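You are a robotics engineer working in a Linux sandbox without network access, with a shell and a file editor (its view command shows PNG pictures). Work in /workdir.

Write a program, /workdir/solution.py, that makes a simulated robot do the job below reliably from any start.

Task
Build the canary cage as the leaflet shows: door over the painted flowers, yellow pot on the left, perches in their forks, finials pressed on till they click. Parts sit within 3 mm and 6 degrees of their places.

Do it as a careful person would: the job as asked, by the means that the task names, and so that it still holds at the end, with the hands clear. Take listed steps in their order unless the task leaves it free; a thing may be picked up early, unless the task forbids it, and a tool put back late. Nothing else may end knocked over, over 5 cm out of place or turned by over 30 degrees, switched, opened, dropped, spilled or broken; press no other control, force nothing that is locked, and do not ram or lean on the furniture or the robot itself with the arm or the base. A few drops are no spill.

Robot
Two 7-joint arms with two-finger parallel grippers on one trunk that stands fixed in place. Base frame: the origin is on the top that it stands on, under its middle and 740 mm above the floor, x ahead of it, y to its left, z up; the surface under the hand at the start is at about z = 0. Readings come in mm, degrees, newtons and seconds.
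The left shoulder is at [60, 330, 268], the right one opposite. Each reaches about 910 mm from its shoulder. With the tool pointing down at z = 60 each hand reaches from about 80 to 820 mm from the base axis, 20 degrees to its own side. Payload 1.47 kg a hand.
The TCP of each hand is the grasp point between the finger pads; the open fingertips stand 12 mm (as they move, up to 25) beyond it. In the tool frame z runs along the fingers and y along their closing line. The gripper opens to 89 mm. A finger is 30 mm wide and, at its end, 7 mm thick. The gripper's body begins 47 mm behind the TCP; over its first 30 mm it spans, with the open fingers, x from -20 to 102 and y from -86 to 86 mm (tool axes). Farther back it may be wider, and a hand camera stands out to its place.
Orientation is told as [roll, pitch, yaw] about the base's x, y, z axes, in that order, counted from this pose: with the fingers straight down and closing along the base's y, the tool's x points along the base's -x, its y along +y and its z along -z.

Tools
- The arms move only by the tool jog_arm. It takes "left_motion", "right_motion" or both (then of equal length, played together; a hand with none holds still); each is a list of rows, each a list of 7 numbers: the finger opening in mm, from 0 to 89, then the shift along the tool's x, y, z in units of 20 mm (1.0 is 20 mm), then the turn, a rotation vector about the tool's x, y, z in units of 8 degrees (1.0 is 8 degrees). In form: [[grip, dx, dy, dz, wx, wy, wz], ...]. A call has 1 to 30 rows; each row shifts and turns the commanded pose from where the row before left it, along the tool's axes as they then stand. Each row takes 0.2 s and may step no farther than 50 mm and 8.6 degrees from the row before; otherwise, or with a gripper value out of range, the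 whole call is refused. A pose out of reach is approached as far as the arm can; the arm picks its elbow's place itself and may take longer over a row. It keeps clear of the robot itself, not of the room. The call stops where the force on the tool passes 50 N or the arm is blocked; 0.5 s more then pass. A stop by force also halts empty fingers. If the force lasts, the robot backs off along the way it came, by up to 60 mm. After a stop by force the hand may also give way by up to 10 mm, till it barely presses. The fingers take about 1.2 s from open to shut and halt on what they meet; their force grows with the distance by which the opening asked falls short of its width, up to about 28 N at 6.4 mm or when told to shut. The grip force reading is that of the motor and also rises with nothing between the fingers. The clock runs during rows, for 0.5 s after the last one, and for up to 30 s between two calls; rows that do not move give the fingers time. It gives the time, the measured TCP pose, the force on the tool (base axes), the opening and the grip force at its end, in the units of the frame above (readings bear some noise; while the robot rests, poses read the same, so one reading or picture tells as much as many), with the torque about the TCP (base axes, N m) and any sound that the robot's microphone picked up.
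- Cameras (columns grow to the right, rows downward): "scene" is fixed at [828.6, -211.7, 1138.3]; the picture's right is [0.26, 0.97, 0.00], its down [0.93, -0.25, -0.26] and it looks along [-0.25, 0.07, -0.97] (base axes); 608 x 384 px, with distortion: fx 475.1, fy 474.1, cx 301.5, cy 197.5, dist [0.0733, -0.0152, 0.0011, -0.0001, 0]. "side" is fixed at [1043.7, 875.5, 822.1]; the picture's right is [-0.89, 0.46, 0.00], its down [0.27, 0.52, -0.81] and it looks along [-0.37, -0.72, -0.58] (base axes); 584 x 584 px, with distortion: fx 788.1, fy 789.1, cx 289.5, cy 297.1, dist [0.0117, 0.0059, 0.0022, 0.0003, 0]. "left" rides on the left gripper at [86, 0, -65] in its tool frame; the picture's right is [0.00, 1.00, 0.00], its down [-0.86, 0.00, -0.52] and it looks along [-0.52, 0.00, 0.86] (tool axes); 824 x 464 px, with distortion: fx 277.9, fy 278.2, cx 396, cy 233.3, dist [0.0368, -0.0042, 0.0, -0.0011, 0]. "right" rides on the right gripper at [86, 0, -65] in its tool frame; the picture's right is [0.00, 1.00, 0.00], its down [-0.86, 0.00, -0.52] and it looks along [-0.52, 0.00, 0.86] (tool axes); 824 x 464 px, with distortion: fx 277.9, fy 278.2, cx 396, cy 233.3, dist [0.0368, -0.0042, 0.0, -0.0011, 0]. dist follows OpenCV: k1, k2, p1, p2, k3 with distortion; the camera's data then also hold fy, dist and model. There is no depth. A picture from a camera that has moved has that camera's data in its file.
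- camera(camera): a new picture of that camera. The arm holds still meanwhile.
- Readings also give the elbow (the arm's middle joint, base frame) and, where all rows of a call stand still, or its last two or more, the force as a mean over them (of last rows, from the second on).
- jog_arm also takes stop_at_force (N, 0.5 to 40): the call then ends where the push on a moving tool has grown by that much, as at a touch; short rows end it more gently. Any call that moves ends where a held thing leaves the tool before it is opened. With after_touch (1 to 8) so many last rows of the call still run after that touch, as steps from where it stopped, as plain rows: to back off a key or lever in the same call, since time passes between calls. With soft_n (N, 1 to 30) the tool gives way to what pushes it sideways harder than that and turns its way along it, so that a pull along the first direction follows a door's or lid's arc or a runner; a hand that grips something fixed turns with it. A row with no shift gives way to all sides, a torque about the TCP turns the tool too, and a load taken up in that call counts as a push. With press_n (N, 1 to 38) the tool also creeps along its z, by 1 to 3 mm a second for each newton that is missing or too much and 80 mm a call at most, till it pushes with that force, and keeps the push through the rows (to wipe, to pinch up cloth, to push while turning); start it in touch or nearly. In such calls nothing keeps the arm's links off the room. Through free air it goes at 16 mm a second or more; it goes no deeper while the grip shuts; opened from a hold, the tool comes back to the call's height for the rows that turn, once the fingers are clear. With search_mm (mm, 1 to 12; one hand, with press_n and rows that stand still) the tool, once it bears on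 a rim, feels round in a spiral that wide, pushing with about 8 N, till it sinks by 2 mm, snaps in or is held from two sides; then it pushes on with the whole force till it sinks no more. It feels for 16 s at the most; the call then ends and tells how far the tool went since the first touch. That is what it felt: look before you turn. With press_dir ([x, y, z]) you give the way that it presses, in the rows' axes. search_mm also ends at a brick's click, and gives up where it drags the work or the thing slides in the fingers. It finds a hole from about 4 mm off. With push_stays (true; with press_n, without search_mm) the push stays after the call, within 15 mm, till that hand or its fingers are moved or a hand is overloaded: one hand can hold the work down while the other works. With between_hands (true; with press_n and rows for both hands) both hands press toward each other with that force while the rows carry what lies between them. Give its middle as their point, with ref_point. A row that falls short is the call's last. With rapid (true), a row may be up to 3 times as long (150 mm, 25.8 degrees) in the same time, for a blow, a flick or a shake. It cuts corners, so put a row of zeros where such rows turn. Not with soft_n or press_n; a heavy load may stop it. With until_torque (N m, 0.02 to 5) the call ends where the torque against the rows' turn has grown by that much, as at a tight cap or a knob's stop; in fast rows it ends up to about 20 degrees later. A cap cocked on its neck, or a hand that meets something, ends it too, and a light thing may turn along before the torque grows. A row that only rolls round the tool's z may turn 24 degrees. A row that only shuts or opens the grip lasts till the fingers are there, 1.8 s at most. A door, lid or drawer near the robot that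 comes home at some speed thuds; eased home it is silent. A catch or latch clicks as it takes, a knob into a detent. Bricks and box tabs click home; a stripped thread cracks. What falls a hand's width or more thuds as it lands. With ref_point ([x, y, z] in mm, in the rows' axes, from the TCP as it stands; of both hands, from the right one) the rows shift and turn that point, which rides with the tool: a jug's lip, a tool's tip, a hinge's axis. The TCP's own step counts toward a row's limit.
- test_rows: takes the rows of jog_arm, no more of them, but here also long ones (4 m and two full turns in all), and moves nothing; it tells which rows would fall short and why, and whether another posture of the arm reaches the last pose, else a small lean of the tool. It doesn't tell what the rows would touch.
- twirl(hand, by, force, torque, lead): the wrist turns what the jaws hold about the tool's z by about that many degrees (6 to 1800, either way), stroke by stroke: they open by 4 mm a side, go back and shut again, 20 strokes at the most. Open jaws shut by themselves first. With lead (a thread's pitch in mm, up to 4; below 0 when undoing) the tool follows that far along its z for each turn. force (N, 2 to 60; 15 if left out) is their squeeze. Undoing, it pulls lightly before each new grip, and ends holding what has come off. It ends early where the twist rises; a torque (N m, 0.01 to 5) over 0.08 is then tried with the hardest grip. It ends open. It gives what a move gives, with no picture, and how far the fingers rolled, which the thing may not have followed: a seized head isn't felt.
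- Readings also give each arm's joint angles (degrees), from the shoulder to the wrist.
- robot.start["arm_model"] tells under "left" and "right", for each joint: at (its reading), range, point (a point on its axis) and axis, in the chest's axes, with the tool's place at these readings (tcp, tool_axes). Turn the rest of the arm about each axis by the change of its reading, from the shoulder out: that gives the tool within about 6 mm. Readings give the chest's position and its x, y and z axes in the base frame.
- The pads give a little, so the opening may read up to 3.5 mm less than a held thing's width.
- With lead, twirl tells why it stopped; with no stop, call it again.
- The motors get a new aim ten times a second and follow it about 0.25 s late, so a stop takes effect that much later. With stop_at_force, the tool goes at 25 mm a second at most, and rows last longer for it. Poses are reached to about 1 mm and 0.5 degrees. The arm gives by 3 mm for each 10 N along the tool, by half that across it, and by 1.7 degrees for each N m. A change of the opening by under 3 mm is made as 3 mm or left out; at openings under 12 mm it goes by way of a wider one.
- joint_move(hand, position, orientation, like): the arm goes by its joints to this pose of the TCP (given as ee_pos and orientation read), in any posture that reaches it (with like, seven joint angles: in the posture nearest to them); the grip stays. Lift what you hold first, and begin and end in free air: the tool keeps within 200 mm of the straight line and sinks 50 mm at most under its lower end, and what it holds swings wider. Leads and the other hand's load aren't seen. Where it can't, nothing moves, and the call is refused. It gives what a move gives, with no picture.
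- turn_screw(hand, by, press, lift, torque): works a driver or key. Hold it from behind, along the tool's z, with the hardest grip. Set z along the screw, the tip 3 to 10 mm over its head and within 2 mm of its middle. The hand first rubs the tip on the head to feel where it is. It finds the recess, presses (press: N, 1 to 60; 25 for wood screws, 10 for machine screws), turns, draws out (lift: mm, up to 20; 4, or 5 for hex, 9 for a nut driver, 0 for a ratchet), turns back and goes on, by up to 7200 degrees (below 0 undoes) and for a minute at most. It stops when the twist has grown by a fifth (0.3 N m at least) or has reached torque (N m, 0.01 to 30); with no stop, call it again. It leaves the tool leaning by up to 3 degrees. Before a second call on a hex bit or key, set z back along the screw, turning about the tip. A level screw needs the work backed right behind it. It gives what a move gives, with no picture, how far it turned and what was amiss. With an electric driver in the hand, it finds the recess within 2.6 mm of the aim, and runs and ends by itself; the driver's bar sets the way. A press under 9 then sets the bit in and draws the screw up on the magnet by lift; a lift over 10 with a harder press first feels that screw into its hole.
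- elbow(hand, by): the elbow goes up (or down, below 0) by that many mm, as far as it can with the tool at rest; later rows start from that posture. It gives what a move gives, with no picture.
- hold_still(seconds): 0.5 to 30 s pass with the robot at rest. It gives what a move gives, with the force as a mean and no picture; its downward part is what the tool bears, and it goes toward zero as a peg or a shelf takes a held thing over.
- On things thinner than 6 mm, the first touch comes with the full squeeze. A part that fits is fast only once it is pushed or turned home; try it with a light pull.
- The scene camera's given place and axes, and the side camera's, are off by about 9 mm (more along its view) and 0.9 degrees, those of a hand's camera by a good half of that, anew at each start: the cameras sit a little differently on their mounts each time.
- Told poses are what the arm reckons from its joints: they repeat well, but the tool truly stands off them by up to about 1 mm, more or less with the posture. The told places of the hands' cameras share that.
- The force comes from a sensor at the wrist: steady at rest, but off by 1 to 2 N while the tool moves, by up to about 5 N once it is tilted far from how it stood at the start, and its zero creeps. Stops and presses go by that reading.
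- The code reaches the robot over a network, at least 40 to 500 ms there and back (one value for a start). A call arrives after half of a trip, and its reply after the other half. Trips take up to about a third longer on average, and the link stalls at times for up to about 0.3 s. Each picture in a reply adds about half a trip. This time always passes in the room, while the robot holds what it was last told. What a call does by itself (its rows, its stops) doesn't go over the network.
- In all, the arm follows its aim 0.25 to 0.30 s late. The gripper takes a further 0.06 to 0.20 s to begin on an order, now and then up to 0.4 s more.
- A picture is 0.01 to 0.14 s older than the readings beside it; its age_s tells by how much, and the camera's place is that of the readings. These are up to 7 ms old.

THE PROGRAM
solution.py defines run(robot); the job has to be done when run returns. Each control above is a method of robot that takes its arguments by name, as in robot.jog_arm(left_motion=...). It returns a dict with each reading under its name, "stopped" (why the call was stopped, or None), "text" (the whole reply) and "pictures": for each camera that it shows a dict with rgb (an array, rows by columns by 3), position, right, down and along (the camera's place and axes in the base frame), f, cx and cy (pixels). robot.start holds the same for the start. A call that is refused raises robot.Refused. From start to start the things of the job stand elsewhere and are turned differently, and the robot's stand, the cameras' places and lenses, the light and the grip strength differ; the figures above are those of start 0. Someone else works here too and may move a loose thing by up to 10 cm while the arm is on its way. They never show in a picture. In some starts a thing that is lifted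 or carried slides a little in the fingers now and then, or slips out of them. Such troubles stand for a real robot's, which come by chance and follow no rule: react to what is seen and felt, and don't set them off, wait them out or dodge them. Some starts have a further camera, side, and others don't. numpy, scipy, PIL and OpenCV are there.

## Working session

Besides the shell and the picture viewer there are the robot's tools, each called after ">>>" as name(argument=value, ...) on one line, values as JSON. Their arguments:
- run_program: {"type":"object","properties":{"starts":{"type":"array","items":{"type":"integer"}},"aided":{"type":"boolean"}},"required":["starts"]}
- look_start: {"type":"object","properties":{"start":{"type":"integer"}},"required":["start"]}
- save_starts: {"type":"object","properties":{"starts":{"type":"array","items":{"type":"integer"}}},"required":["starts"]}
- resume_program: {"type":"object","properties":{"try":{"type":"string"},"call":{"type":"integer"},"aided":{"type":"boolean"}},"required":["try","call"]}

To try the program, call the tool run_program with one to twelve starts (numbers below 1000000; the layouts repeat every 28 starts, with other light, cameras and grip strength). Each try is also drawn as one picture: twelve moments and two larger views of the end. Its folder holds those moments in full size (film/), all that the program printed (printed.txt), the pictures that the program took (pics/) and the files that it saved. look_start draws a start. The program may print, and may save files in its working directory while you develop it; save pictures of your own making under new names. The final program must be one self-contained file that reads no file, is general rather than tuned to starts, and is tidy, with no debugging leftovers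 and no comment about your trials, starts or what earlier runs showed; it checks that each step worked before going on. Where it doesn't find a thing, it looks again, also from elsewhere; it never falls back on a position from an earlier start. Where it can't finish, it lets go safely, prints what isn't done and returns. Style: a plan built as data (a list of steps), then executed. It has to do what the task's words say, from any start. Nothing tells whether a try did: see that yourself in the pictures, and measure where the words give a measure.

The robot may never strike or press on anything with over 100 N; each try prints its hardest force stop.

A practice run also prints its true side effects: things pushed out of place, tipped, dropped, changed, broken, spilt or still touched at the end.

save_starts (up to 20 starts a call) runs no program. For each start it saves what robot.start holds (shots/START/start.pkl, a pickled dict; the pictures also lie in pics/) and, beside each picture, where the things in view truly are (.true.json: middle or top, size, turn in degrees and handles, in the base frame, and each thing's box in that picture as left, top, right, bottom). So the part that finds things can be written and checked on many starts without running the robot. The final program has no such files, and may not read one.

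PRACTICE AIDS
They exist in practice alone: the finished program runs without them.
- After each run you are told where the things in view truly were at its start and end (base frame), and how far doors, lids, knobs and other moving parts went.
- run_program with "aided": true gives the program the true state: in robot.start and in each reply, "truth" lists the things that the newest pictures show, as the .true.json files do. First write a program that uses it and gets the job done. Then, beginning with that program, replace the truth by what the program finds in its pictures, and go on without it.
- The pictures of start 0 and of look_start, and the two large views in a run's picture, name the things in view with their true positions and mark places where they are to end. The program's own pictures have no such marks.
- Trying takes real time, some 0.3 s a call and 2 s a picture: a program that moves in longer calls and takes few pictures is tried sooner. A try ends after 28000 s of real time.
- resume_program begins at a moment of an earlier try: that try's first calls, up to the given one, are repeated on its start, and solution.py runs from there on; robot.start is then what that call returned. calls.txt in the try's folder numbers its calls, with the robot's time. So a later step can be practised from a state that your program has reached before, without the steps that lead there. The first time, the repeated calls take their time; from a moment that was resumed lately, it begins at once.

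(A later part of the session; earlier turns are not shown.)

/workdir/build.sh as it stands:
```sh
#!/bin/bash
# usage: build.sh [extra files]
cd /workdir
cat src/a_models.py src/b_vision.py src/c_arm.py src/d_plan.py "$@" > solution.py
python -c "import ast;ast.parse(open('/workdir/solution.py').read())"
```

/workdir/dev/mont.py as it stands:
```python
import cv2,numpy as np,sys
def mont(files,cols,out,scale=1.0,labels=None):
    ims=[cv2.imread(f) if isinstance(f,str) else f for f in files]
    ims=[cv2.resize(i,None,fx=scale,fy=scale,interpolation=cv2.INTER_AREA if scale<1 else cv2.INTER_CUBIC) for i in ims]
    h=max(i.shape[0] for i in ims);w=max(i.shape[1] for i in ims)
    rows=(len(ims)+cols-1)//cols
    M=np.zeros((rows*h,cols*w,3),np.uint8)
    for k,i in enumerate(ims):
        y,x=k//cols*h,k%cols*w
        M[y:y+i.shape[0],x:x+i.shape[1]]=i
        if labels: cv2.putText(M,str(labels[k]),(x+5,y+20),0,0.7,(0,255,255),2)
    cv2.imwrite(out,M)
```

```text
   right [ 462.92 -476.53  203.98] [-60.28  -5.69  57.6   -0.23  11.66   0.91  -9.31] 101.7
   right [ 632.92 -506.53  173.98] [-36.65   9.62  49.3   -1.37 -29.36   5.37  17.47] 104.7

start 3: the program ran to its end; ended at 130 s after 46 calls; force stops 0; side effects: none; picture: runs/009_start3/film.png
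truly, at the start (base frame, mm): cage base middle [559.0, -140.0, 17.0], turned 178.0 degrees; floor tray middle [676.0, -382.0, 23.0], turned 94.0 degrees; cage roof middle [483.0, -561.0, 65.0], turned -100.0 degrees; corner post middle [433.0, 246.0, 106.0], turned 93.0 degrees; corner post middle [488.0, 248.0, 106.0], turned 93.0 degrees; corner post middle [543.0, 251.0, 106.0], turned 93.0 degrees; corner post middle [598.0, 253.0, 106.0], turned 93.0 degrees; door panel middle [580.0, 94.0, 84.0], turned 93.0 degrees; back panel middle [537.0, 92.0, 84.0], turned -87.0 degrees; end panel middle [479.0, 125.0, 84.0], turned 93.0 degrees; end panel middle [431.0, 123.0, 84.0], turned 93.0 degrees; perch middle [636.0, 67.0, 28.0], turned 93.0 degrees; perch middle [679.0, 68.0, 28.0], turned 93.0 degrees; seed pot middle [636.0, 182.0, 29.0], turned 93.0 degrees; water pot middle [689.0, 270.0, 29.0], turned 67.0 degrees; finial middle [700.0, -561.0, 22.0], turned -43.0 degrees
truly, at the end (base frame, mm): cage base middle [559.0, -140.0, 17.0], turned 178.0 degrees; floor tray middle [676.0, -382.0, 23.0], turned 94.0 degrees; cage roof middle [483.0, -561.0, 65.0], turned -100.0 degrees; corner post middle [433.0, 246.0, 106.0], turned 93.0 degrees; corner post middle [488.0, 248.0, 106.0], turned 93.0 degrees; corner post middle [543.0, 251.0, 106.0], turned 93.0 degrees; corner post middle [598.0, 253.0, 106.0], turned 93.0 degrees; door panel middle [580.0, 94.0, 84.0], turned 93.0 degrees; back panel middle [537.0, 92.0, 84.0], turned -87.0 degrees; end panel middle [479.0, 125.0, 84.0], turned 93.0 degrees; end panel middle [431.0, 123.0, 84.0], turned 93.0 degrees; perch middle [636.0, 67.0, 28.0], turned 93.0 degrees; perch middle [679.0, 68.0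, 28.0], turned 93.0 degrees; seed pot middle [636.0, 182.0, 29.0], turned 93.0 degrees; water pot middle [689.0, 270.0, 29.0], turned 67.0 degrees; finial middle [700.0, -561.0, 22.0], turned -43.0 degrees
left [320.2 459.8 430.2] [-1.04 -0.04  0.7   0.09  0.39  0.05 -0.46] None
right [ 319.8 -459.9  429.5] [ 0.89  0.02 -0.5  -0.06 -0.3   0.05  0.36] None
leaflet 0.8853488357122423 [ 355.65 -415.46    0.  ]
roof 1.0 [ 495.66 -576.86   14.  ]
base 1.0 [ 582. -156.    0.]
board 0.8830360412597655 [594.4  119.25   0.  ]
193 0.3784329891204834
   left [ 544.07 -124.18  204.35] [ 24.85   3.24 -30.1   -0.87  20.09   2.39 -12.27] 22.8
   left [ 528.83 -136.65  202.12] [ 37.47  11.59 -53.2   -2.48  36.77  10.46 -19.29] 28.8
   left [ 487.07 -199.99  177.07] [ 3.06  0.24 -5.4  -0.44  3.71  1.64 -1.32] 38.3
   left [605.47 -32.86 232.78] [ 41.15  20.56 -68.7    2.1   54.66  -8.93 -28.2 ] 46.7
   left [ 591.82 -100.28  202.12] [  9.87   0.9  -16.2    0.29  11.68  -1.03  -5.58] 55.0
left [-5.44  2.13  2.71 -0.44 -0.51  0.7  -0.14  0.39 -0.02] [ 560.01 -140.09    0.  ] 0.1463696181533596 1.2023766040802002
   left [669.07 183.02 158.98] [  9.53   0.59 -12.9   -0.05   8.07   0.38  -4.57] 63.6
   left [672.92  63.08 158.98] [  7.77   0.67 -13.3   -0.11   9.89   0.53  -4.63] 65.5
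398 0.381453275680542
   right [ 570.72 -136.19  211.07] [-19.81   1.02  22.4    0.07  -6.79   0.21   4.64] 79.1
   right [ 503.43 -140.09  202.12] [-29.4   -0.69  29.     0.13   3.91  -0.26  -2.9 ] 85.8
   right [ 609.96 -203.56  191.86] [-2.21 -0.08  3.1   0.22 -1.58 -0.46  0.84] 96.1
   right [ 605.83 -219.46  185.76] [-31.44   7.61  44.6    1.37 -24.27  -5.72  14.98] 104.4
   right [541.75 -36.54 244.23] [ 1.04 -0.02 -1.7   0.12  0.81 -0.3  -0.44] 113.2
right [-3.96 -3.78  0.39  0.09 -0.33 -0.22  0.02 -0.53 -0.67] [ 558.6  -138.78    0.  ] 0.14213706260449643 0.8186006546020508
   right [ 497.45 -573.75  203.98] [ 19.81   0.49 -20.7    0.04   3.19   0.08  -2.34] 120.0
   right [ 666.28 -603.33  173.98] [  8.43   0.75 -14.3   -0.1   10.3    0.44  -4.87] 124.4

start 7: the program ran to its end; ended at 102 s after 41 calls; force stops 0; side effects: none; picture: runs/009_start7/film.png
truly, at the start (base frame, mm): cage base middle [607.0, -160.0, 17.0], turned -15.0 degrees; floor tray middle [690.0, -422.0, 23.0], turned 53.0 degrees; cage roof middle [481.0, -533.0, 65.0], turned -97.0 degrees; corner post middle [433.0, 264.0, 106.0], turned 90.0 degrees; corner post middle [488.0, 263.0, 106.0], turned 90.0 degrees; corner post middle [543.0, 263.0, 106.0], turned 90.0 degrees; corner post middle [598.0, 263.0, 106.0], turned 90.0 degrees; door panel middle [572.0, 105.0, 84.0], turned 90.0 degrees; back panel middle [529.0, 105.0, 84.0], turned -90.0 degrees; end panel middle [472.0, 140.0, 84.0], turned 90.0 degrees; end panel middle [424.0, 141.0, 84.0], turned 90.0 degrees; perch middle [627.0, 75.0, 28.0], turned 90.0 degrees; perch middle [670.0, 75.0, 28.0], turned 90.0 degrees; seed pot middle [659.0, 181.0, 29.0], turned -77.0 degrees; water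 pot middle [735.0, 272.0, 29.0], turned 13.0 degrees; finial middle [707.0, -560.0, 29.0], turned 86.0 degrees
truly, at the end (base frame, mm): cage base middle [607.0, -160.0, 17.0], turned -15.0 degrees; floor tray middle [690.0, -422.0, 23.0], turned 53.0 degrees; cage roof middle [481.0, -533.0, 65.0], turned -97.0 degrees; corner post middle [433.0, 264.0, 106.0], turned 90.0 degrees; corner post middle [488.0, 263.0, 106.0], turned 90.0 degrees; corner post middle [543.0, 263.0, 106.0], turned 90.0 degrees; corner post middle [598.0, 263.0, 106.0], turned 90.0 degrees; door panel middle [572.0, 105.0, 84.0], turned 90.0 degrees; back panel middle [529.0, 105.0, 84.0], turned -90.0 degrees; end panel middle [472.0, 140.0, 84.0], turned 90.0 degrees; end panel middle [424.0, 141.0, 84.0], turned 90.0 degrees; perch middle [627.0, 75.0, 28.0], turned 90.0 degrees; perch middle [670.0, 75.0, 28.0], turned 90.0 degrees; seed pot middle [659.0, 181.0, 29.0], turned -77.0 degrees; water pot middle [735.0, 272.0, 29.0], turned 13.0 degrees; finial middle [707.0, -560.0, 29.0], turned 86.0 degrees
left [319.8 459.4 429.7] [-0.87  0.04  0.6  -0.03  0.29 -0.01 -0.27] None
right [ 320.1 -460.1  430. ] [ 1.06 -0.07 -0.7   0.08 -0.3  -0.01  0.45] None
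leaflet 0.8491956082257357 [ 368.9  -420.59    0.  ]
roof 1.0 [ 501.21 -541.54   14.  ]
base 1.0 [ 630. -172.    0.]
board 0.8105599312555223 [596.06 124.43   0.  ]
171 0.16754913330078125
   left [ 592.07 -140.18  204.35] [ 19.41   2.95 -27.1   -0.68  21.79   2.41 -11.69] 22.1
   left [ 576.83 -152.65  202.12] [ 28.44   9.77 -49.2   -2.5   39.29   9.69 -17.23] 27.8
   left [ 554.91 -181.62  194.37] [ 1.38  0.02 -2.3   0.04  1.77  0.37 -0.75] 36.9
   left [626.44 -96.38 194.37] [ 34.19  14.85 -59.     0.38  54.32  -1.2  -26.49] 43.8
   left [647.29 -54.04 236.54] [ 15.69   1.98 -24.7    0.79  17.82  -2.54  -8.51] 49.9
left [-3.09 -9.78 10.1   0.45  0.28  0.29 -0.14 -0.13 -0.22] [ 606.04 -159.12    0.  ] 0.15857086359362982 0.7696678638458252
   left [672.34 186.11 158.98] [ 18.24   2.45 -25.4   -0.35  16.34   1.49  -9.28] 53.5
   left [673.03  66.12 158.98] [ 14.19   2.29 -24.1   -0.37  18.09   1.56  -8.54] 55.3
358 0.3551328182220459
   right [ 616.75 -155.22  211.07] [-15.7    1.07  19.4   -0.11  -8.49   0.44   5.35] 67.6
   right [ 562.7  -195.49  202.12] [-3.98 -0.02  4.   -0.01 -0.24 -0.11  0.19] 73.3
   right [590.13 -68.86 185.76] [-5.79  0.32  8.9  -0.42 -5.    1.94  2.43] 76.8
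   right [ 596.67 -263.33  177.07] [-58.45  22.76  70.7    2.79 -43.23 -12.97  28.49] 85.5
   right [ 577.75 -110.12  202.12] [-41.3    8.05  50.4   -1.5  -20.55   7.49  12.73] 89.3
right [-1.17 -1.32  6.62  0.62  0.36  0.15  0.22 -1.53 -0.88] [ 606.96 -161.19    0.  ] 0.2045041922316789 0.885775089263916
   right [ 498.46 -543.85  203.98] [-28.98   0.73  29.9   -0.06  -3.24   0.1    2.34] 95.1
   right [ 668.46 -573.85  173.98] [-17.29   3.06  28.3   -0.59 -19.94   2.08   9.86] 97.5

start 9: the program ran to its end; ended at 111 s after 44 calls; force stops 0; side effects: none; picture: runs/009_start9/film.png
truly, at the start (base frame, mm): cage base middle [574.0, -154.0, 17.0], turned 180.0 degrees; floor tray middle [679.0, -418.0, 23.0], turned 88.0 degrees; cage roof middle [497.0, -461.0, 65.0], turned 88.0 degrees; corner post middle [430.0, 253.0, 106.0], turned 90.0 degrees; corner post middle [485.0, 253.0, 106.0], turned 90.0 degrees; corner post middle [540.0, 253.0, 106.0], turned 90.0 degrees; corner post middle [595.0, 253.0, 106.0], turned 90.0 degrees; door panel middle [570.0, 95.0, 84.0], turned 90.0 degrees; back panel middle [527.0, 95.0, 84.0], turned -90.0 degrees; end panel middle [470.0, 130.0, 84.0], turned 90.0 degrees; end panel middle [422.0, 130.0, 84.0], turned 90.0 degrees; perch middle [625.0, 65.0, 28.0], turned 90.0 degrees; perch middle [668.0, 65.0, 28.0], turned 90.0 degrees; seed pot middle [669.0, 220.0, 29.0], turned -38.0 degrees; water pot middle [772.0, 262.0, 18.0], turned 80.0 degrees; finial middle [685.0, -554.0, 23.0], turned 169.0 degrees
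truly, at the end (base frame, mm): cage base middle [574.0, -154.0, 17.0], turned 180.0 degrees; floor tray middle [679.0, -418.0, 23.0], turned 88.0 degrees; cage roof middle [497.0, -461.0, 65.0], turned 88.0 degrees; corner post middle [430.0, 253.0, 106.0], turned 90.0 degrees; corner post middle [485.0, 253.0, 106.0], turned 90.0 degrees; corner post middle [540.0, 253.0, 106.0], turned 90.0 degrees; corner post middle [595.0, 253.0, 106.0], turned 90.0 degrees; door panel middle [570.0, 95.0, 84.0], turned 90.0 degrees; back panel middle [527.0, 95.0, 84.0], turned -90.0 degrees; end panel middle [470.0, 130.0, 84.0], turned 90.0 degrees; end panel middle [422.0, 130.0, 84.0], turned 90.0 degrees; perch middle [625.0, 65.0, 28.0], turned 90.0 degrees; perch middle [668.0, 65.0, 28.0], turned 90.0 degrees; seed pot middle [669.0, 220.0, 29.0], turned -38.0 degrees; water pot middle [772.0, 262.0, 18.0], turned 80.0 degrees; finial middle [685.0, -554.0, 23.0], turned 169.0 degrees
left [319.8 460.4 429.5] [-1.75 -0.02  1.    0.04  0.6  -0.   -0.8 ] None
right [ 319.9 -459.7  429.8] [ 1.06  0.02 -0.7  -0.04 -0.3   0.02  0.42] None
leaflet 0.9457904390113097 [ 332.64 -389.01    0.  ]
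roof 1.0 [ 495.25 -458.55   14.  ]
base 1.0 [ 582. -156.    0.]
board 0.881931650070917 [573.92 137.39   0.  ]
208 0.4621310234069824
   left [ 544.07 -124.18  204.35] [ 24.88   3.25 -30.2   -0.74  20.36   2.34 -12.33] 23.7
   left [ 528.83 -136.65  202.12] [ 37.91  11.76 -53.5   -2.49  37.05  10.52 -19.53] 29.4
   left [ 487.07 -199.99  177.07] [ 3.09  0.31 -5.5  -0.47  3.87  1.69 -1.3 ] 38.7
   left [605.47 -32.86 232.78] [ 41.56  21.   -69.1    2.02  55.25  -8.77 -28.69] 47.6
   left [556.76 -79.27 191.86] [ 18.54   1.22 -20.8    0.51  12.97  -1.59  -8.36] 54.6
left [-1.66 -1.98  2.47  0.13  0.65 -0.48  0.11 -0.73 -0.67] [ 574.39 -155.24    0.  ] 0.2109371336598131 0.9044768810272217
   left [650.02 199.32 158.98] [ 13.75   1.16 -17.5   -0.19   9.97   0.64  -5.99] 62.3
   left [651.08  79.33 158.98] [ 12.58   1.26 -18.2   -0.12  12.2    0.67  -6.6 ] 64.2
362 0.35542821884155273
   right [ 585.1  -151.34  211.07] [-18.33   0.97  21.    -0.09  -6.93   0.31   4.71] 76.4
   right [ 531.05 -191.61  202.12] [-10.32  -0.07  10.2   -0.01   0.75   0.15  -0.54] 82.2
   right [558.48 -64.98 185.76] [-12.13   1.2   17.4   -0.76  -8.44   3.88   4.51] 85.8
   right [ 565.02 -259.45  177.07] [-67.64  29.91  78.8    2.92 -48.38 -13.55  33.45] 94.8
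   right [ 546.11 -106.24  202.12] [-50.15   9.81  58.4   -1.6  -20.2    7.69  13.36] 97.8
right [-0.05 -1.74 -4.43  0.13  0.34 -1.14  1.7  -2.13  1.53] [ 573.22 -152.92    0.  ] 0.256206501300136 0.8353559970855713
   right [ 493.46 -461.65  203.98] [-43.42  -0.56  42.9   -0.01   1.78   0.03  -1.36] 103.2
   right [ 663.46 -491.65  173.98] [-26.65   5.61  38.1   -0.7  -24.21   3.38  13.49] 105.7

start 12: the program ran to its end; ended at 122 s after 45 calls; force stops 0; side effects: none; picture: runs/009_start12/film.png
truly, at the start (base frame, mm): cage base middle [585.0, -175.0, 17.0], turned -18.0 degrees; floor tray middle [660.0, -427.0, 23.0], turned 91.0 degrees; cage roof middle [481.0, -478.0, 65.0], turned 91.0 degrees; corner post middle [426.0, 256.0, 106.0], turned 94.0 degrees; corner post middle [480.0, 260.0, 106.0], turned 94.0 degrees; corner post middle [535.0, 264.0, 106.0], turned 94.0 degrees; corner post middle [590.0, 267.0, 106.0], turned 94.0 degrees; door panel middle [576.0, 108.0, 84.0], turned 94.0 degrees; back panel middle [533.0, 105.0, 84.0], turned -86.0 degrees; end panel middle [474.0, 136.0, 84.0], turned 94.0 degrees; end panel middle [426.0, 133.0, 84.0], turned 94.0 degrees; perch middle [633.0, 82.0, 28.0], turned 94.0 degrees; perch middle [676.0, 84.0, 28.0], turned 94.0 degrees; seed pot middle [630.0, 197.0, 29.0], turned 94.0 degrees; water pot middle [650.0, 257.0, 29.0], turned -55.0 degrees; finial middle [674.0, -543.0, 23.0], turned 142.0 degrees
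truly, at the end (base frame, mm): cage base middle [585.0, -175.0, 17.0], turned -18.0 degrees; floor tray middle [660.0, -427.0, 23.0], turned 91.0 degrees; cage roof middle [481.0, -478.0, 65.0], turned 91.0 degrees; corner post middle [426.0, 256.0, 106.0], turned 94.0 degrees; corner post middle [480.0, 260.0, 106.0], turned 94.0 degrees; corner post middle [535.0, 264.0, 106.0], turned 94.0 degrees; corner post middle [590.0, 267.0, 106.0], turned 94.0 degrees; door panel middle [576.0, 108.0, 84.0], turned 94.0 degrees; back panel middle [533.0, 105.0, 84.0], turned -86.0 degrees; end panel middle [474.0, 136.0, 84.0], turned 94.0 degrees; end panel middle [426.0, 133.0, 84.0], turned 94.0 degrees; perch middle [633.0, 82.0, 28.0], turned 94.0 degrees; perch middle [676.0, 84.0, 28.0], turned 94.0 degrees; seed pot middle [630.0, 197.0, 29.0], turned 94.0 degrees; water pot middle [650.0, 257.0, 29.0], turned -55.0 degrees; finial middle [674.0, -543.0, 23.0], turned 142.0 degrees
left [320.  459.7 430.3] [-1.13  0.09  0.7  -0.    0.4   0.02 -0.53] None
right [ 320.2 -460.1  429.6] [ 0.78  0.07 -0.4  -0.02 -0.3  -0.06  0.28] None
leaflet 0.784532651756749 [ 318.43 -401.53    0.  ]
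roof 0.9791666666666667 [ 456.8  -451.02    0.  ]
base 1.0 [ 567.46 -142.87    0.  ]
board 0.814279065813337 [559.33 173.85   0.  ]
232 0.4560084342956543
   left [ 529.53 -111.04  204.35] [ 26.68   3.14 -30.9   -0.78  18.69   2.17 -11.83] 26.1
   left [ 514.29 -123.52  202.12] [ 41.52  12.06 -54.9   -2.45  35.2   10.2  -19.8 ] 32.2
   left [ 472.52 -186.86  177.07] [ 4.39  0.24 -6.8  -0.25  4.38  1.82 -1.72] 42.4
   left [613.28 -63.49 185.76] [ 27.9   13.38 -60.     1.27  51.08  -4.6  -21.55] 50.8
   left [595.75 -93.87 202.12] [ 10.38   1.32 -20.3    0.37  15.3   -1.07  -6.36] 57.3
left [-0.62 -1.67 -0.44 -0.16 -0.05  0.08 -0.23 -0.11 -0.45] [ 585.01 -173.89    0.  ] 0.1497455444246908 1.212156057357788
   left [665.51 250.39 155.17] [ 11.99   1.68 -21.1   -0.11  14.16   0.09  -7.13] 64.1
   left [639.72 119.56 158.98] [ 20.01   2.77 -26.8   -0.41  16.39   1.64  -9.55] 66.6
317 0.3072187900543213
   right [ 595.72 -169.99  211.07] [-17.1    1.    19.8   -0.15  -6.9    0.35   4.55] 77.4
   right [ 541.67 -210.26  202.12] [-8.07  0.06  8.1  -0.13  0.43  0.07 -0.31] 83.7
   right [ 575.64 -278.1   177.07] [-11.99   0.3   13.2    0.32  -3.3   -2.07   2.06] 93.4
   right [539.19 -94.52 185.76] [ 3.61  0.05 -4.1   0.1   1.22 -0.76 -0.66] 102.0
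   right [ 556.72 -124.89  202.12] [-12.61   0.48  14.    -0.29  -3.79   0.94   2.56] 108.8
right [-0.09  2.37 -2.48  0.04  0.16  0.09 -0.02  0.16 -0.68] [ 584.81 -174.67    0.  ] 0.12485673502905802 0.7934000492095947
   right [ 455.   -454.13  189.98] [ 7.96 -0.06 -7.7  -0.03 -1.3   0.08  1.04] 113.5
   right [ 625.   -484.13  159.98] [ 5.45  0.18 -6.6  -0.03  3.32  0.06 -2.16] 116.1

start 21: the program ran to its end; ended at 102 s after 39 calls; force stops 0; side effects: none; picture: runs/009_start21/film.png
truly, at the start (base frame, mm): cage base middle [661.0, -167.0, 17.0], turned -90.0 degrees; floor tray middle [664.0, -418.0, 23.0], turned 91.0 degrees; cage roof middle [480.0, -440.0, 65.0], turned -87.0 degrees; corner post middle [430.0, 253.0, 106.0], turned 90.0 degrees; corner post middle [485.0, 253.0, 106.0], turned 90.0 degrees; corner post middle [540.0, 253.0, 106.0], turned 90.0 degrees; corner post middle [595.0, 253.0, 106.0], turned 90.0 degrees; door panel middle [570.0, 95.0, 84.0], turned 90.0 degrees; back panel middle [527.0, 95.0, 84.0], turned -90.0 degrees; end panel middle [470.0, 130.0, 84.0], turned 90.0 degrees; end panel middle [422.0, 130.0, 84.0], turned 90.0 degrees; perch middle [625.0, 65.0, 28.0], turned 90.0 degrees; perch middle [668.0, 65.0, 28.0], turned 90.0 degrees; seed pot middle [630.0, 180.0, 29.0], turned 90.0 degrees; water pot middle [713.0, 195.0, 29.0], turned -1.0 degrees; finial middle [774.0, -516.0, 8.0], turned -114.0 degrees
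truly, at the end (base frame, mm): cage base middle [661.0, -167.0, 17.0], turned -90.0 degrees; floor tray middle [664.0, -418.0, 23.0], turned 91.0 degrees; cage roof middle [480.0, -440.0, 65.0], turned -87.0 degrees; corner post middle [430.0, 253.0, 106.0], turned 90.0 degrees; corner post middle [485.0, 253.0, 106.0], turned 90.0 degrees; corner post middle [540.0, 253.0, 106.0], turned 90.0 degrees; corner post middle [595.0, 253.0, 106.0], turned 90.0 degrees; door panel middle [570.0, 95.0, 84.0], turned 90.0 degrees; back panel middle [527.0, 95.0, 84.0], turned -90.0 degrees; end panel middle [470.0, 130.0, 84.0], turned 90.0 degrees; end panel middle [422.0, 130.0, 84.0], turned 90.0 degrees; perch middle [625.0, 65.0, 28.0], turned 90.0 degrees; perch middle [668.0, 65.0, 28.0], turned 90.0 degrees; seed pot middle [630.0, 180.0, 29.0], turned 90.0 degrees; water pot middle [713.0, 195.0, 29.0], turned -1.0 degrees; finial middle [774.0, -516.0, 8.0], turned -114.0 degrees
left [319.8 460.5 430.1] [-0.65  0.03  0.4   0.01  0.19 -0.03 -0.24] None
right [ 319.9 -460.   429.5] [ 0.67 -0.08 -0.5   0.02 -0.21 -0.04  0.25] None
leaflet 0.8448113234837851 [ 328.3  -403.19    0.  ]
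roof 1.0 [ 480.14 -456.84   14.  ]
base 1.0 [ 662. -172.    0.]
board 0.7804240544637044 [568.24 135.46   0.  ]
156 0.32598209381103516
   left [ 624.07 -140.18  204.35] [ 15.21   2.3  -23.9   -0.56  20.5    1.76 -10.02] 24.4
   left [ 633.71 -123.    202.12] [-0.57  0.09  1.   -0.16 -0.93  0.1   0.32] 30.4
   left [658.44 -96.38 194.37] [ 24.74   9.6  -51.2    0.64  47.55  -1.84 -19.65] 39.6
   left [ 557.75 -180.87  177.07] [-3.43  0.03  5.    0.38 -3.48 -1.62  1.5 ] 46.3
   left [ 582.93 -188.51  191.86] [ 12.09   2.22 -22.8   -1.36  18.72   5.1   -6.8 ] 51.9
left [ 4.69  3.33 -7.56 -0.01 -0.23  0.63  0.07  0.16 -0.3 ] [ 662.48 -167.29    0.  ] 0.13251634506662233 0.9075677394866943
   left [644.28 197.47 158.98] [ 11.65   0.78 -14.6   -0.18   8.01   0.38  -4.95] 57.0
   left [645.46  77.47 158.98] [ 10.94   0.9  -15.5   -0.13  10.2    0.63  -5.6 ] 59.2
206 0.21866655349731445
   right [ 615.96 -184.22  204.35] [-17.32   0.42  17.9    0.02  -5.07  -0.06   3.46] 70.0
   right [ 619.14 -203.65  202.12] [-0.88 -0.01  1.    0.04 -0.37 -0.06  0.23] 75.8
   right [588.32 -93.48 177.07] [-2.34  0.03  2.7  -0.02 -0.97  0.51  0.55] 79.4
   right [ 633.27 -237.13  194.37] [-40.26   5.77  45.7    1.52 -20.41  -5.73  12.95] 87.2
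   right [ 619.14 -130.92  202.12] [-29.73   3.81  35.5   -0.96 -15.44   4.43   9.49] 89.8
right [ 2.6  -1.75  6.11  0.12 -0.54 -0.25  0.97 -0.43  0.6 ] [ 660.77 -165.35    0.  ] 0.15083186064529938 0.7983250617980957
   right [ 479.52 -460.37  203.98] [-17.48  -0.17  17.1   -0.05   1.6    0.04  -1.38] 94.4
   right [ 648.35 -489.94  173.98] [-13.83   1.13  18.2   -0.03 -10.14   0.55   6.07] 97.4

start 25: the program ran to its end; ended at 106 s after 43 calls; force stops 0; side effects: none; picture: runs/009_start25/film.png
truly, at the start (base frame, mm): cage base middle [580.0, -164.0, 17.0], turned -158.0 degrees; floor tray middle [689.0, -419.0, 23.0], turned 93.0 degrees; cage roof middle [512.0, -476.0, 65.0], turned 93.0 degrees; corner post middle [424.0, 257.0, 106.0], turned 94.0 degrees; corner post middle [479.0, 261.0, 106.0], turned 94.0 degrees; corner post middle [534.0, 265.0, 106.0], turned 94.0 degrees; corner post middle [588.0, 269.0, 106.0], turned 94.0 degrees; door panel middle [575.0, 109.0, 84.0], turned 94.0 degrees; back panel middle [532.0, 106.0, 84.0], turned -86.0 degrees; end panel middle [472.0, 137.0, 84.0], turned 94.0 degrees; end panel middle [425.0, 134.0, 84.0], turned 94.0 degrees; perch middle [632.0, 83.0, 28.0], turned 94.0 degrees; perch middle [674.0, 86.0, 28.0], turned 94.0 degrees; seed pot middle [649.0, 193.0, 29.0], turned 173.0 degrees; water pot middle [752.0, 233.0, 22.0], turned -45.0 degrees; finial middle [737.0, -536.0, 23.0], turned -95.0 degrees
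truly, at the end (base frame, mm): cage base middle [580.0, -164.0, 17.0], turned -158.0 degrees; floor tray middle [689.0, -419.0, 23.0], turned 93.0 degrees; cage roof middle [512.0, -476.0, 65.0], turned 93.0 degrees; corner post middle [424.0, 257.0, 106.0], turned 94.0 degrees; corner post middle [479.0, 261.0, 106.0], turned 94.0 degrees; corner post middle [534.0, 265.0, 106.0], turned 94.0 degrees; corner post middle [588.0, 269.0, 106.0], turned 94.0 degrees; door panel middle [575.0, 109.0, 84.0], turned 94.0 degrees; back panel middle [532.0, 106.0, 84.0], turned -86.0 degrees; end panel middle [472.0, 137.0, 84.0], turned 94.0 degrees; end panel middle [425.0, 134.0, 84.0], turned 94.0 degrees; perch middle [632.0, 83.0, 28.0], turned 94.0 degrees; perch middle [674.0, 86.0, 28.0], turned 94.0 degrees; seed pot middle [649.0, 193.0, 29.0], turned 173.0 degrees; water pot middle [752.0, 233.0, 22.0], turned -45.0 degrees; finial middle [737.0, -536.0, 23.0], turned -95.0 degrees
left [320.2 460.  430. ] [-1.43 -0.03  0.9   0.02  0.51 -0.08 -0.58] None
right [ 320.  -459.8  429.5] [ 0.64 -0.07 -0.4   0.01 -0.2  -0.04  0.24] None
leaflet 0.9233439807819597 [ 364.73 -426.88    0.  ]
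roof 1.0 [ 518. -492.   14.]
base 1.0 [ 582. -188.    0.]
board 0.7595320429120745 [567.26 125.19   0.  ]
194 0.19484567642211914
   left [ 544.07 -156.18  204.35] [ 23.31   3.52 -30.    -0.93  22.06   2.83 -12.72] 23.5
   left [ 528.83 -168.65  202.12] [ 33.02  11.05 -51.8   -2.61  38.51  10.83 -18.33] 29.0
   left [605.47 -64.86 232.78] [ 37.32  16.17 -62.5    2.22  49.78  -9.02 -24.6 ] 32.4
   left [ 506.91 -197.62  194.37] [ 0.4  -0.01 -0.5   0.05  0.33  0.08 -0.17] 40.0
   left [ 584.53 -107.27  191.86] [ 17.29   1.81 -22.7    0.71  16.43  -2.66  -9.26] 43.2
left [ 1.4   5.7   1.45  0.08 -0.1  -0.21 -0.52  0.01 -1.16] [ 580.41 -164.13    0.  ] 0.17781246903531017 0.8189034461975098
   left [637.7  193.88 158.98] [ 14.97   1.18 -18.5   -0.16   9.84   0.66  -6.15] 50.6
   left [649.32  74.45 158.98] [ 12.79   1.37 -18.8   -0.28  12.6    0.92  -6.75] 53.6
402 0.41442441940307617
   right [ 591.12 -160.24  211.07] [-17.77   1.03  20.5   -0.08  -7.11   0.25   4.78] 64.5
   right [ 537.06 -200.5   202.12] [-9.39  0.01  9.3   0.02  0.61 -0.03 -0.38] 70.8
   right [ 626.23 -243.51  185.76] [-23.85   4.9   36.7    1.17 -21.12  -4.92  12.08] 79.8
   right [564.49 -73.87 185.76] [  7.33   0.23 -10.2    0.58   5.02  -1.94  -2.83] 87.9
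   right [ 552.12 -115.13  202.12] [-15.67   0.61  17.3   -0.23  -4.53   1.19   3.07] 94.6
right [ 0.17 -1.89 -4.81 -0.16 -0.2   0.65 -0.76 -0.21 -1.24] [ 581.12 -163.46    0.  ] 0.1843085653990993 0.7823755741119385
   right [ 516.21 -495.11  203.98] [ 4.8   0.11 -4.9  -0.08  0.44 -0.03 -0.27] 98.7
   right [ 686.21 -525.11  173.98] [ 2.17  0.15 -3.4  -0.18  2.33  0.19 -1.2 ] 100.8

start 26: the program ran to its end; ended at 111 s after 42 calls; force stops 0; side effects: none; picture: runs/009_start26/film.png
truly, at the start (base frame, mm): cage base middle [628.0, -192.0, 17.0], turned 176.0 degrees; floor tray middle [680.0, -415.0, 23.0], turned 92.0 degrees; cage roof middle [486.0, -540.0, 65.0], turned -93.0 degrees; corner post middle [433.0, 197.0, 106.0], turned 93.0 degrees; corner post middle [488.0, 200.0, 106.0], turned 93.0 degrees; corner post middle [543.0, 202.0, 106.0], turned 93.0 degrees; corner post middle [598.0, 205.0, 106.0], turned 93.0 degrees; door panel middle [580.0, 46.0, 84.0], turned 93.0 degrees; back panel middle [537.0, 44.0, 84.0], turned -87.0 degrees; end panel middle [479.0, 76.0, 84.0], turned 93.0 degrees; end panel middle [431.0, 74.0, 84.0], turned 93.0 degrees; perch middle [637.0, 18.0, 28.0], turned 93.0 degrees; perch middle [679.0, 20.0, 28.0], turned 93.0 degrees; seed pot middle [671.0, 135.0, 29.0], turned -66.0 degrees; water pot middle [737.0, 202.0, 29.0], turned 161.0 degrees; finial middle [717.0, -548.0, 23.0], turned -179.0 degrees
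truly, at the end (base frame, mm): cage base middle [628.0, -192.0, 17.0], turned 176.0 degrees; floor tray middle [680.0, -415.0, 23.0], turned 92.0 degrees; cage roof middle [486.0, -540.0, 65.0], turned -93.0 degrees; corner post middle [433.0, 197.0, 106.0], turned 93.0 degrees; corner post middle [488.0, 200.0, 106.0], turned 93.0 degrees; corner post middle [543.0, 202.0, 106.0], turned 93.0 degrees; corner post middle [598.0, 205.0, 106.0], turned 93.0 degrees; door panel middle [580.0, 46.0, 84.0], turned 93.0 degrees; back panel middle [537.0, 44.0, 84.0], turned -87.0 degrees; end panel middle [479.0, 76.0, 84.0], turned 93.0 degrees; end panel middle [431.0, 74.0, 84.0], turned 93.0 degrees; perch middle [637.0, 18.0, 28.0], turned 93.0 degrees; perch middle [679.0, 20.0, 28.0], turned 93.0 degrees; seed pot middle [671.0, 135.0, 29.0], turned -66.0 degrees; water pot middle [737.0, 202.0, 29.0], turned 161.0 degrees; finial middle [717.0, -548.0, 23.0], turned -179.0 degrees
left [319.8 460.1 429.8] [-2.11  0.03  1.2  -0.04  0.7   0.03 -0.88] None
right [ 320.  -459.8  430.1] [ 0.24  0.1  -0.1  -0.07 -0.09  0.06  0.15] None
leaflet 0.7880607067816185 [ 388.79 -409.58    0.  ]
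roof 0.9791666666666667 [ 518. -540.    0.]
base 1.0 [ 662. -188.    0.]
board 0.7442413103012812 [615.33  82.97   0.  ]
130 0.3086371421813965
   left [ 624.07 -156.18  204.35] [ 14.65   2.53 -24.6   -0.85  21.84   2.22 -10.2 ] 23.4
   left [ 633.71 -139.    202.12] [-0.72  0.14  1.5  -0.26 -1.29  0.29  0.45] 29.2
   left [ 582.06 -176.47  191.86] [ 22.29   5.05 -34.3   -2.18  27.88   8.27 -12.75] 38.8
   left [ 557.75 -196.87  177.07] [-1.59  0.1   2.4   0.   -1.82 -0.69  0.79] 45.2
   left [641.94 -64.26 232.78] [ 5.83  0.19 -8.2   0.29  5.2  -2.   -2.38] 54.0
left [ 0.82  4.76 -6.91 -0.19 -0.34  0.46  0.4  -0.23 -0.07] [ 627.91 -191.53    0.  ] 0.14916657856725196 1.929793119430542
   left [691.31 145.06 158.98] [-3.5   0.1   5.5  -0.01 -3.88  0.09  1.92] 63.2
   left [692.38  71.37 150.6 ] [ 0.15  0.   -0.2  -0.08  0.1   0.04 -0.06] 65.3
355 0.37989044189453125
   right [ 639.31 -191.53  211.07] [-14.45   1.09  18.4   -0.14  -8.5    0.46   5.29] 77.8
   right [ 574.74 -172.17  202.12] [-36.32   1.86  37.8   -0.42  -7.27   1.52   5.09] 83.7
   right [ 643.82 -281.79  185.76] [-26.17   4.61  35.9    1.2  -19.57  -6.13  11.28] 87.3
   right [ 653.14 -268.25  191.86] [ 2.64  0.1  -3.9  -0.19  2.11  0.6  -1.13] 95.5
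   right [ 611.99 -101.27  185.76] [ 5.78  0.21 -8.8   0.43  4.84 -1.72 -2.52] 98.7
right [ 4.75  7.78  5.12  0.79  0.4  -0.85  0.11 -0.65  0.02] [ 627.89 -192.89    0.  ] 0.14729088390148196 1.0891222953796387
   right [ 519.79 -536.89  189.98] [ 22.3    0.83 -23.5   -0.13   4.29   0.19  -3.15] 103.8
   right [ 663.1  -590.89  156.17] [ 13.68   1.59 -19.2   -0.89  12.91   3.19  -6.71] 106.3

start 28: the program ran to its end; ended at 114 s after 46 calls; force stops 0; side effects: none; picture: runs/009_start28/film.png
truly, at the start (base frame, mm): cage base middle [564.0, -171.0, 17.0], turned 5.0 degrees; floor tray middle [664.0, -442.0, 23.0], turned 96.0 degrees; cage roof middle [507.0, -560.0, 65.0], turned -91.0 degrees; corner post middle [428.0, 261.0, 106.0], turned 92.0 degrees; corner post middle [483.0, 263.0, 106.0], turned 92.0 degrees; corner post middle [538.0, 265.0, 106.0], turned 92.0 degrees; corner post middle [593.0, 268.0, 106.0], turned 92.0 degrees; door panel middle [575.0, 109.0, 84.0], turned 92.0 degrees; back panel middle [532.0, 107.0, 84.0], turned -88.0 degrees; end panel middle [473.0, 139.0, 84.0], turned 92.0 degrees; end panel middle [425.0, 137.0, 84.0], turned 92.0 degrees; perch middle [631.0, 81.0, 28.0], turned 92.0 degrees; perch middle [674.0, 83.0, 28.0], turned 92.0 degrees; seed pot middle [723.0, 108.0, 29.0], turned -99.0 degrees; water pot middle [773.0, 227.0, 18.0], turned -89.0 degrees; finial middle [732.0, -565.0, 23.0], turned -138.0 degrees
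truly, at the end (base frame, mm): cage base middle [564.0, -171.0, 17.0], turned 5.0 degrees; floor tray middle [664.0, -442.0, 23.0], turned 96.0 degrees; cage roof middle [507.0, -560.0, 65.0], turned -91.0 degrees; corner post middle [428.0, 261.0, 106.0], turned 92.0 degrees; corner post middle [483.0, 263.0, 106.0], turned 92.0 degrees; corner post middle [538.0, 265.0, 106.0], turned 92.0 degrees; corner post middle [593.0, 268.0, 106.0], turned 92.0 degrees; door panel middle [575.0, 109.0, 84.0], turned 92.0 degrees; back panel middle [532.0, 107.0, 84.0], turned -88.0 degrees; end panel middle [473.0, 139.0, 84.0], turned 92.0 degrees; end panel middle [425.0, 137.0, 84.0], turned 92.0 degrees; perch middle [631.0, 81.0, 28.0], turned 92.0 degrees; perch middle [674.0, 83.0, 28.0], turned 92.0 degrees; seed pot middle [723.0, 108.0, 29.0], turned -99.0 degrees; water pot middle [773.0, 227.0, 18.0], turned -89.0 degrees; finial middle [732.0, -565.0, 23.0], turned -138.0 degrees
left [319.7 459.8 430. ] [-1.09  0.03  0.7   0.    0.3  -0.04 -0.52] None
right [ 320.4 -460.   429.9] [ 0.85  0.01 -0.5   0.06 -0.3  -0.08  0.37] None
leaflet 0.8819609125635841 [ 363.64 -442.06    0.  ]
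roof 0.9791666666666667 [ 518. -540.    0.]
base 1.0 [ 566. -156.    0.]
board 0.7446443648565383 [578.21 156.76   0.  ]
219 0.212141752243042
   left [ 528.07 -124.18  204.35] [ 27.07   3.41 -31.8   -0.77  20.44   2.32 -12.8 ] 23.0
   left [ 512.83 -136.65  202.12] [ 39.95  12.08 -54.6   -2.49  35.98  10.79 -19.5 ] 28.8
   left [ 471.07 -199.99  177.07] [ 4.07  0.25 -6.7  -0.47  4.41  1.9  -1.64] 38.3
   left [611.83 -76.63 185.76] [ 26.84  13.14 -60.4    1.22  52.24  -4.4  -21.27] 45.4
   left [ 594.29 -107.    202.12] [  9.63   1.23 -20.6    0.34  16.1   -1.07  -6.21] 51.7
left [ 2.67 -4.09 -3.63 -0.58 -0.15  0.47  0.33  0.27 -0.04] [ 564.01 -172.06    0.  ] 0.13784224403914921 0.8566663265228271
   left [652.56 220.9  158.98] [ 24.31   3.54 -31.2   -0.42  17.95   1.86 -10.96] 56.1
   left [657.   100.98 158.98] [ 20.41   3.54 -30.    -0.65  20.41   2.31 -11.03] 58.1
423 0.4173586368560791
   right [ 574.72 -168.16  211.07] [-18.37   0.85  20.4   -0.17  -5.61   0.32   3.93] 70.3
   right [ 520.67 -208.43  202.12] [-12.42  -0.07  12.2   -0.05   1.84   0.2   -1.41] 76.2
   right [ 609.84 -251.43  185.76] [-23.93   4.1   33.8    1.04 -17.5   -4.71  10.63] 85.7
   right [561.48 -91.33 191.86] [-20.29   2.91  28.1   -1.13 -13.01   4.71   7.76] 90.3
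   right [548.09 -81.8  185.76] [ 4.39  0.08 -5.8   0.17  2.51 -1.04 -1.52] 98.5
right [ 0.15 -2.57 -1.54 -0.25 -0.06  0.18  1.24 -0.88  0.89] [ 564.62 -170.3     0.  ] 0.17356787996687004 0.8412065505981445
   right [ 520.75 -537.69  189.98] [ 25.51   1.06 -26.9   -0.08   5.16   0.13  -3.73] 104.4
   right [ 657.45 -581.12  156.17] [ 18.05   2.19 -23.    -1.02  15.26   3.51  -8.75] 107.5

start 33: the program ran to its end; ended at 109 s after 44 calls; force stops 0; side effects: none; picture: runs/009_start33/film.png
truly, at the start (base frame, mm): cage base middle [568.0, -185.0, 17.0], turned 93.0 degrees; floor tray middle [656.0, -430.0, 23.0], turned 92.0 degrees; cage roof middle [489.0, -602.0, 65.0], turned 88.0 degrees; corner post middle [430.0, 253.0, 106.0], turned 90.0 degrees; corner post middle [485.0, 253.0, 106.0], turned 90.0 degrees; corner post middle [540.0, 253.0, 106.0], turned 90.0 degrees; corner post middle [595.0, 253.0, 106.0], turned 90.0 degrees; door panel middle [570.0, 95.0, 84.0], turned 90.0 degrees; back panel middle [527.0, 95.0, 84.0], turned -90.0 degrees; end panel middle [470.0, 130.0, 84.0], turned 90.0 degrees; end panel middle [422.0, 130.0, 84.0], turned 90.0 degrees; perch middle [625.0, 65.0, 28.0], turned 90.0 degrees; perch middle [668.0, 65.0, 28.0], turned 90.0 degrees; seed pot middle [630.0, 180.0, 29.0], turned 90.0 degrees; water pot middle [744.0, 319.0, 18.0], turned -4.0 degrees; finial middle [687.0, -552.0, 29.0], turned 92.0 degrees
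truly, at the end (base frame, mm): cage base middle [568.0, -185.0, 17.0], turned 93.0 degrees; floor tray middle [656.0, -430.0, 23.0], turned 92.0 degrees; cage roof middle [489.0, -602.0, 65.0], turned 88.0 degrees; corner post middle [430.0, 253.0, 106.0], turned 90.0 degrees; corner post middle [485.0, 253.0, 106.0], turned 90.0 degrees; corner post middle [540.0, 253.0, 106.0], turned 90.0 degrees; corner post middle [595.0, 253.0, 106.0], turned 90.0 degrees; door panel middle [570.0, 95.0, 84.0], turned 90.0 degrees; back panel middle [527.0, 95.0, 84.0], turned -90.0 degrees; end panel middle [470.0, 130.0, 84.0], turned 90.0 degrees; end panel middle [422.0, 130.0, 84.0], turned 90.0 degrees; perch middle [625.0, 65.0, 28.0], turned 90.0 degrees; perch middle [668.0, 65.0, 28.0], turned 90.0 degrees; seed pot middle [630.0, 180.0, 29.0], turned 90.0 degrees; water pot middle [744.0, 319.0, 18.0], turned -4.0 degrees; finial middle [687.0, -552.0, 29.0], turned 92.0 degrees
left [319.9 460.4 429.8] [-1.07  0.03  0.7  -0.08  0.31 -0.04 -0.53] None
right [ 320.  -459.8  430. ] [ 1.11  0.1  -0.7  -0.08 -0.39 -0.01  0.49] None
leaflet 0.9247210506327226 [ 348.52 -389.59    0.  ]
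roof 1.0 [ 482.6  -607.33    0.  ]
base 1.0 [ 582. -188.    0.]
board 0.8544535682314918 [586.02 137.63   0.  ]
195 0.2865731716156006
   left [ 544.07 -156.18  204.35] [ 23.34   3.53 -30.2   -0.94  22.24   3.01 -12.87] 23.3
   left [ 528.83 -168.65  202.12] [ 32.92  11.11 -51.8   -2.73  38.35  10.94 -18.23] 29.0
   left [605.47 -64.86 232.78] [ 37.24  16.53 -62.8    2.08  50.26  -9.15 -24.81] 32.4
   left [ 506.91 -197.62  194.37] [-0.89  0.06  1.3  -0.12 -0.89 -0.15  0.44] 40.2
   left [ 584.53 -107.27  191.86] [ 17.62   1.9  -23.1    0.67  16.9   -2.64  -9.36] 42.7
left [ 1.26 -0.96  8.48  0.96 -0.44 -1.63 -1.03  0.11 -3.62] [ 566.23 -184.57    0.  ] 0.348177346804751 0.913820743560791
   left [663.67 197.47 158.98] [ 13.92   1.34 -18.4   -0.28  11.03   0.74  -6.49] 51.4
   left [661.6   77.49 158.98] [ 11.93   1.39 -18.5   -0.3   12.99   1.01  -6.63] 53.1
396 0.39478302001953125
   right [ 576.94 -180.67  211.07] [-17.56   0.77  19.5   -0.15  -5.42   0.26   3.78] 64.0
   right [ 522.88 -220.94  202.12] [-11.86  -0.03  11.6   -0.12   1.75   0.29  -1.32] 69.7
   right [ 563.7  -103.83  191.86] [-25.07   4.47  34.9   -1.29 -16.22   6.3    9.55] 79.5
   right [550.31 -94.31 185.76] [-2.62  0.03  3.4  -0.06 -1.44  0.63  0.83] 87.4
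   right [ 556.86 -288.77  177.07] [-31.64   2.25  34.3    0.88  -7.79  -4.7    5.19] 96.1
right [-3.42 -4.86  8.7   0.57  0.08  0.81 -0.58  0.78 -1.79] [ 567.8  -184.92    0.  ] 0.31130317643730404 0.8826837539672852
   right [ 483.22 -610.86  189.98] [-14.     0.27  14.9   -0.03  -2.95   0.05   2.23] 100.9
   right [ 636.34 -609.18  156.17] [-12.11   0.93  14.7   -0.64  -9.39   1.8    5.63] 103.0
```

```bash
cd /workdir
python - <<'E'
import sys,glob;sys.path.insert(0,'/workdir/dev')
from mont import mont
fs=[]
for s in(0,28,1,33):
    L=sorted(glob.glob(f'runs/009_start{s}/pics/*_left.png'));R=sorted(glob.glob(f'runs/009_start{s}/pics/*_right.png'))
    fs+=[L[2],L[-2],R[-1]]
mont(fs,3,'v/m0.png',.75)
mont([sorted(glob.glob(f'runs/009_start{s}/pics/*_scene.png'))[-1] for s in(0,1,2,7,28,33)],3,'v/m1.png')
E
```

```text
(no output)
```

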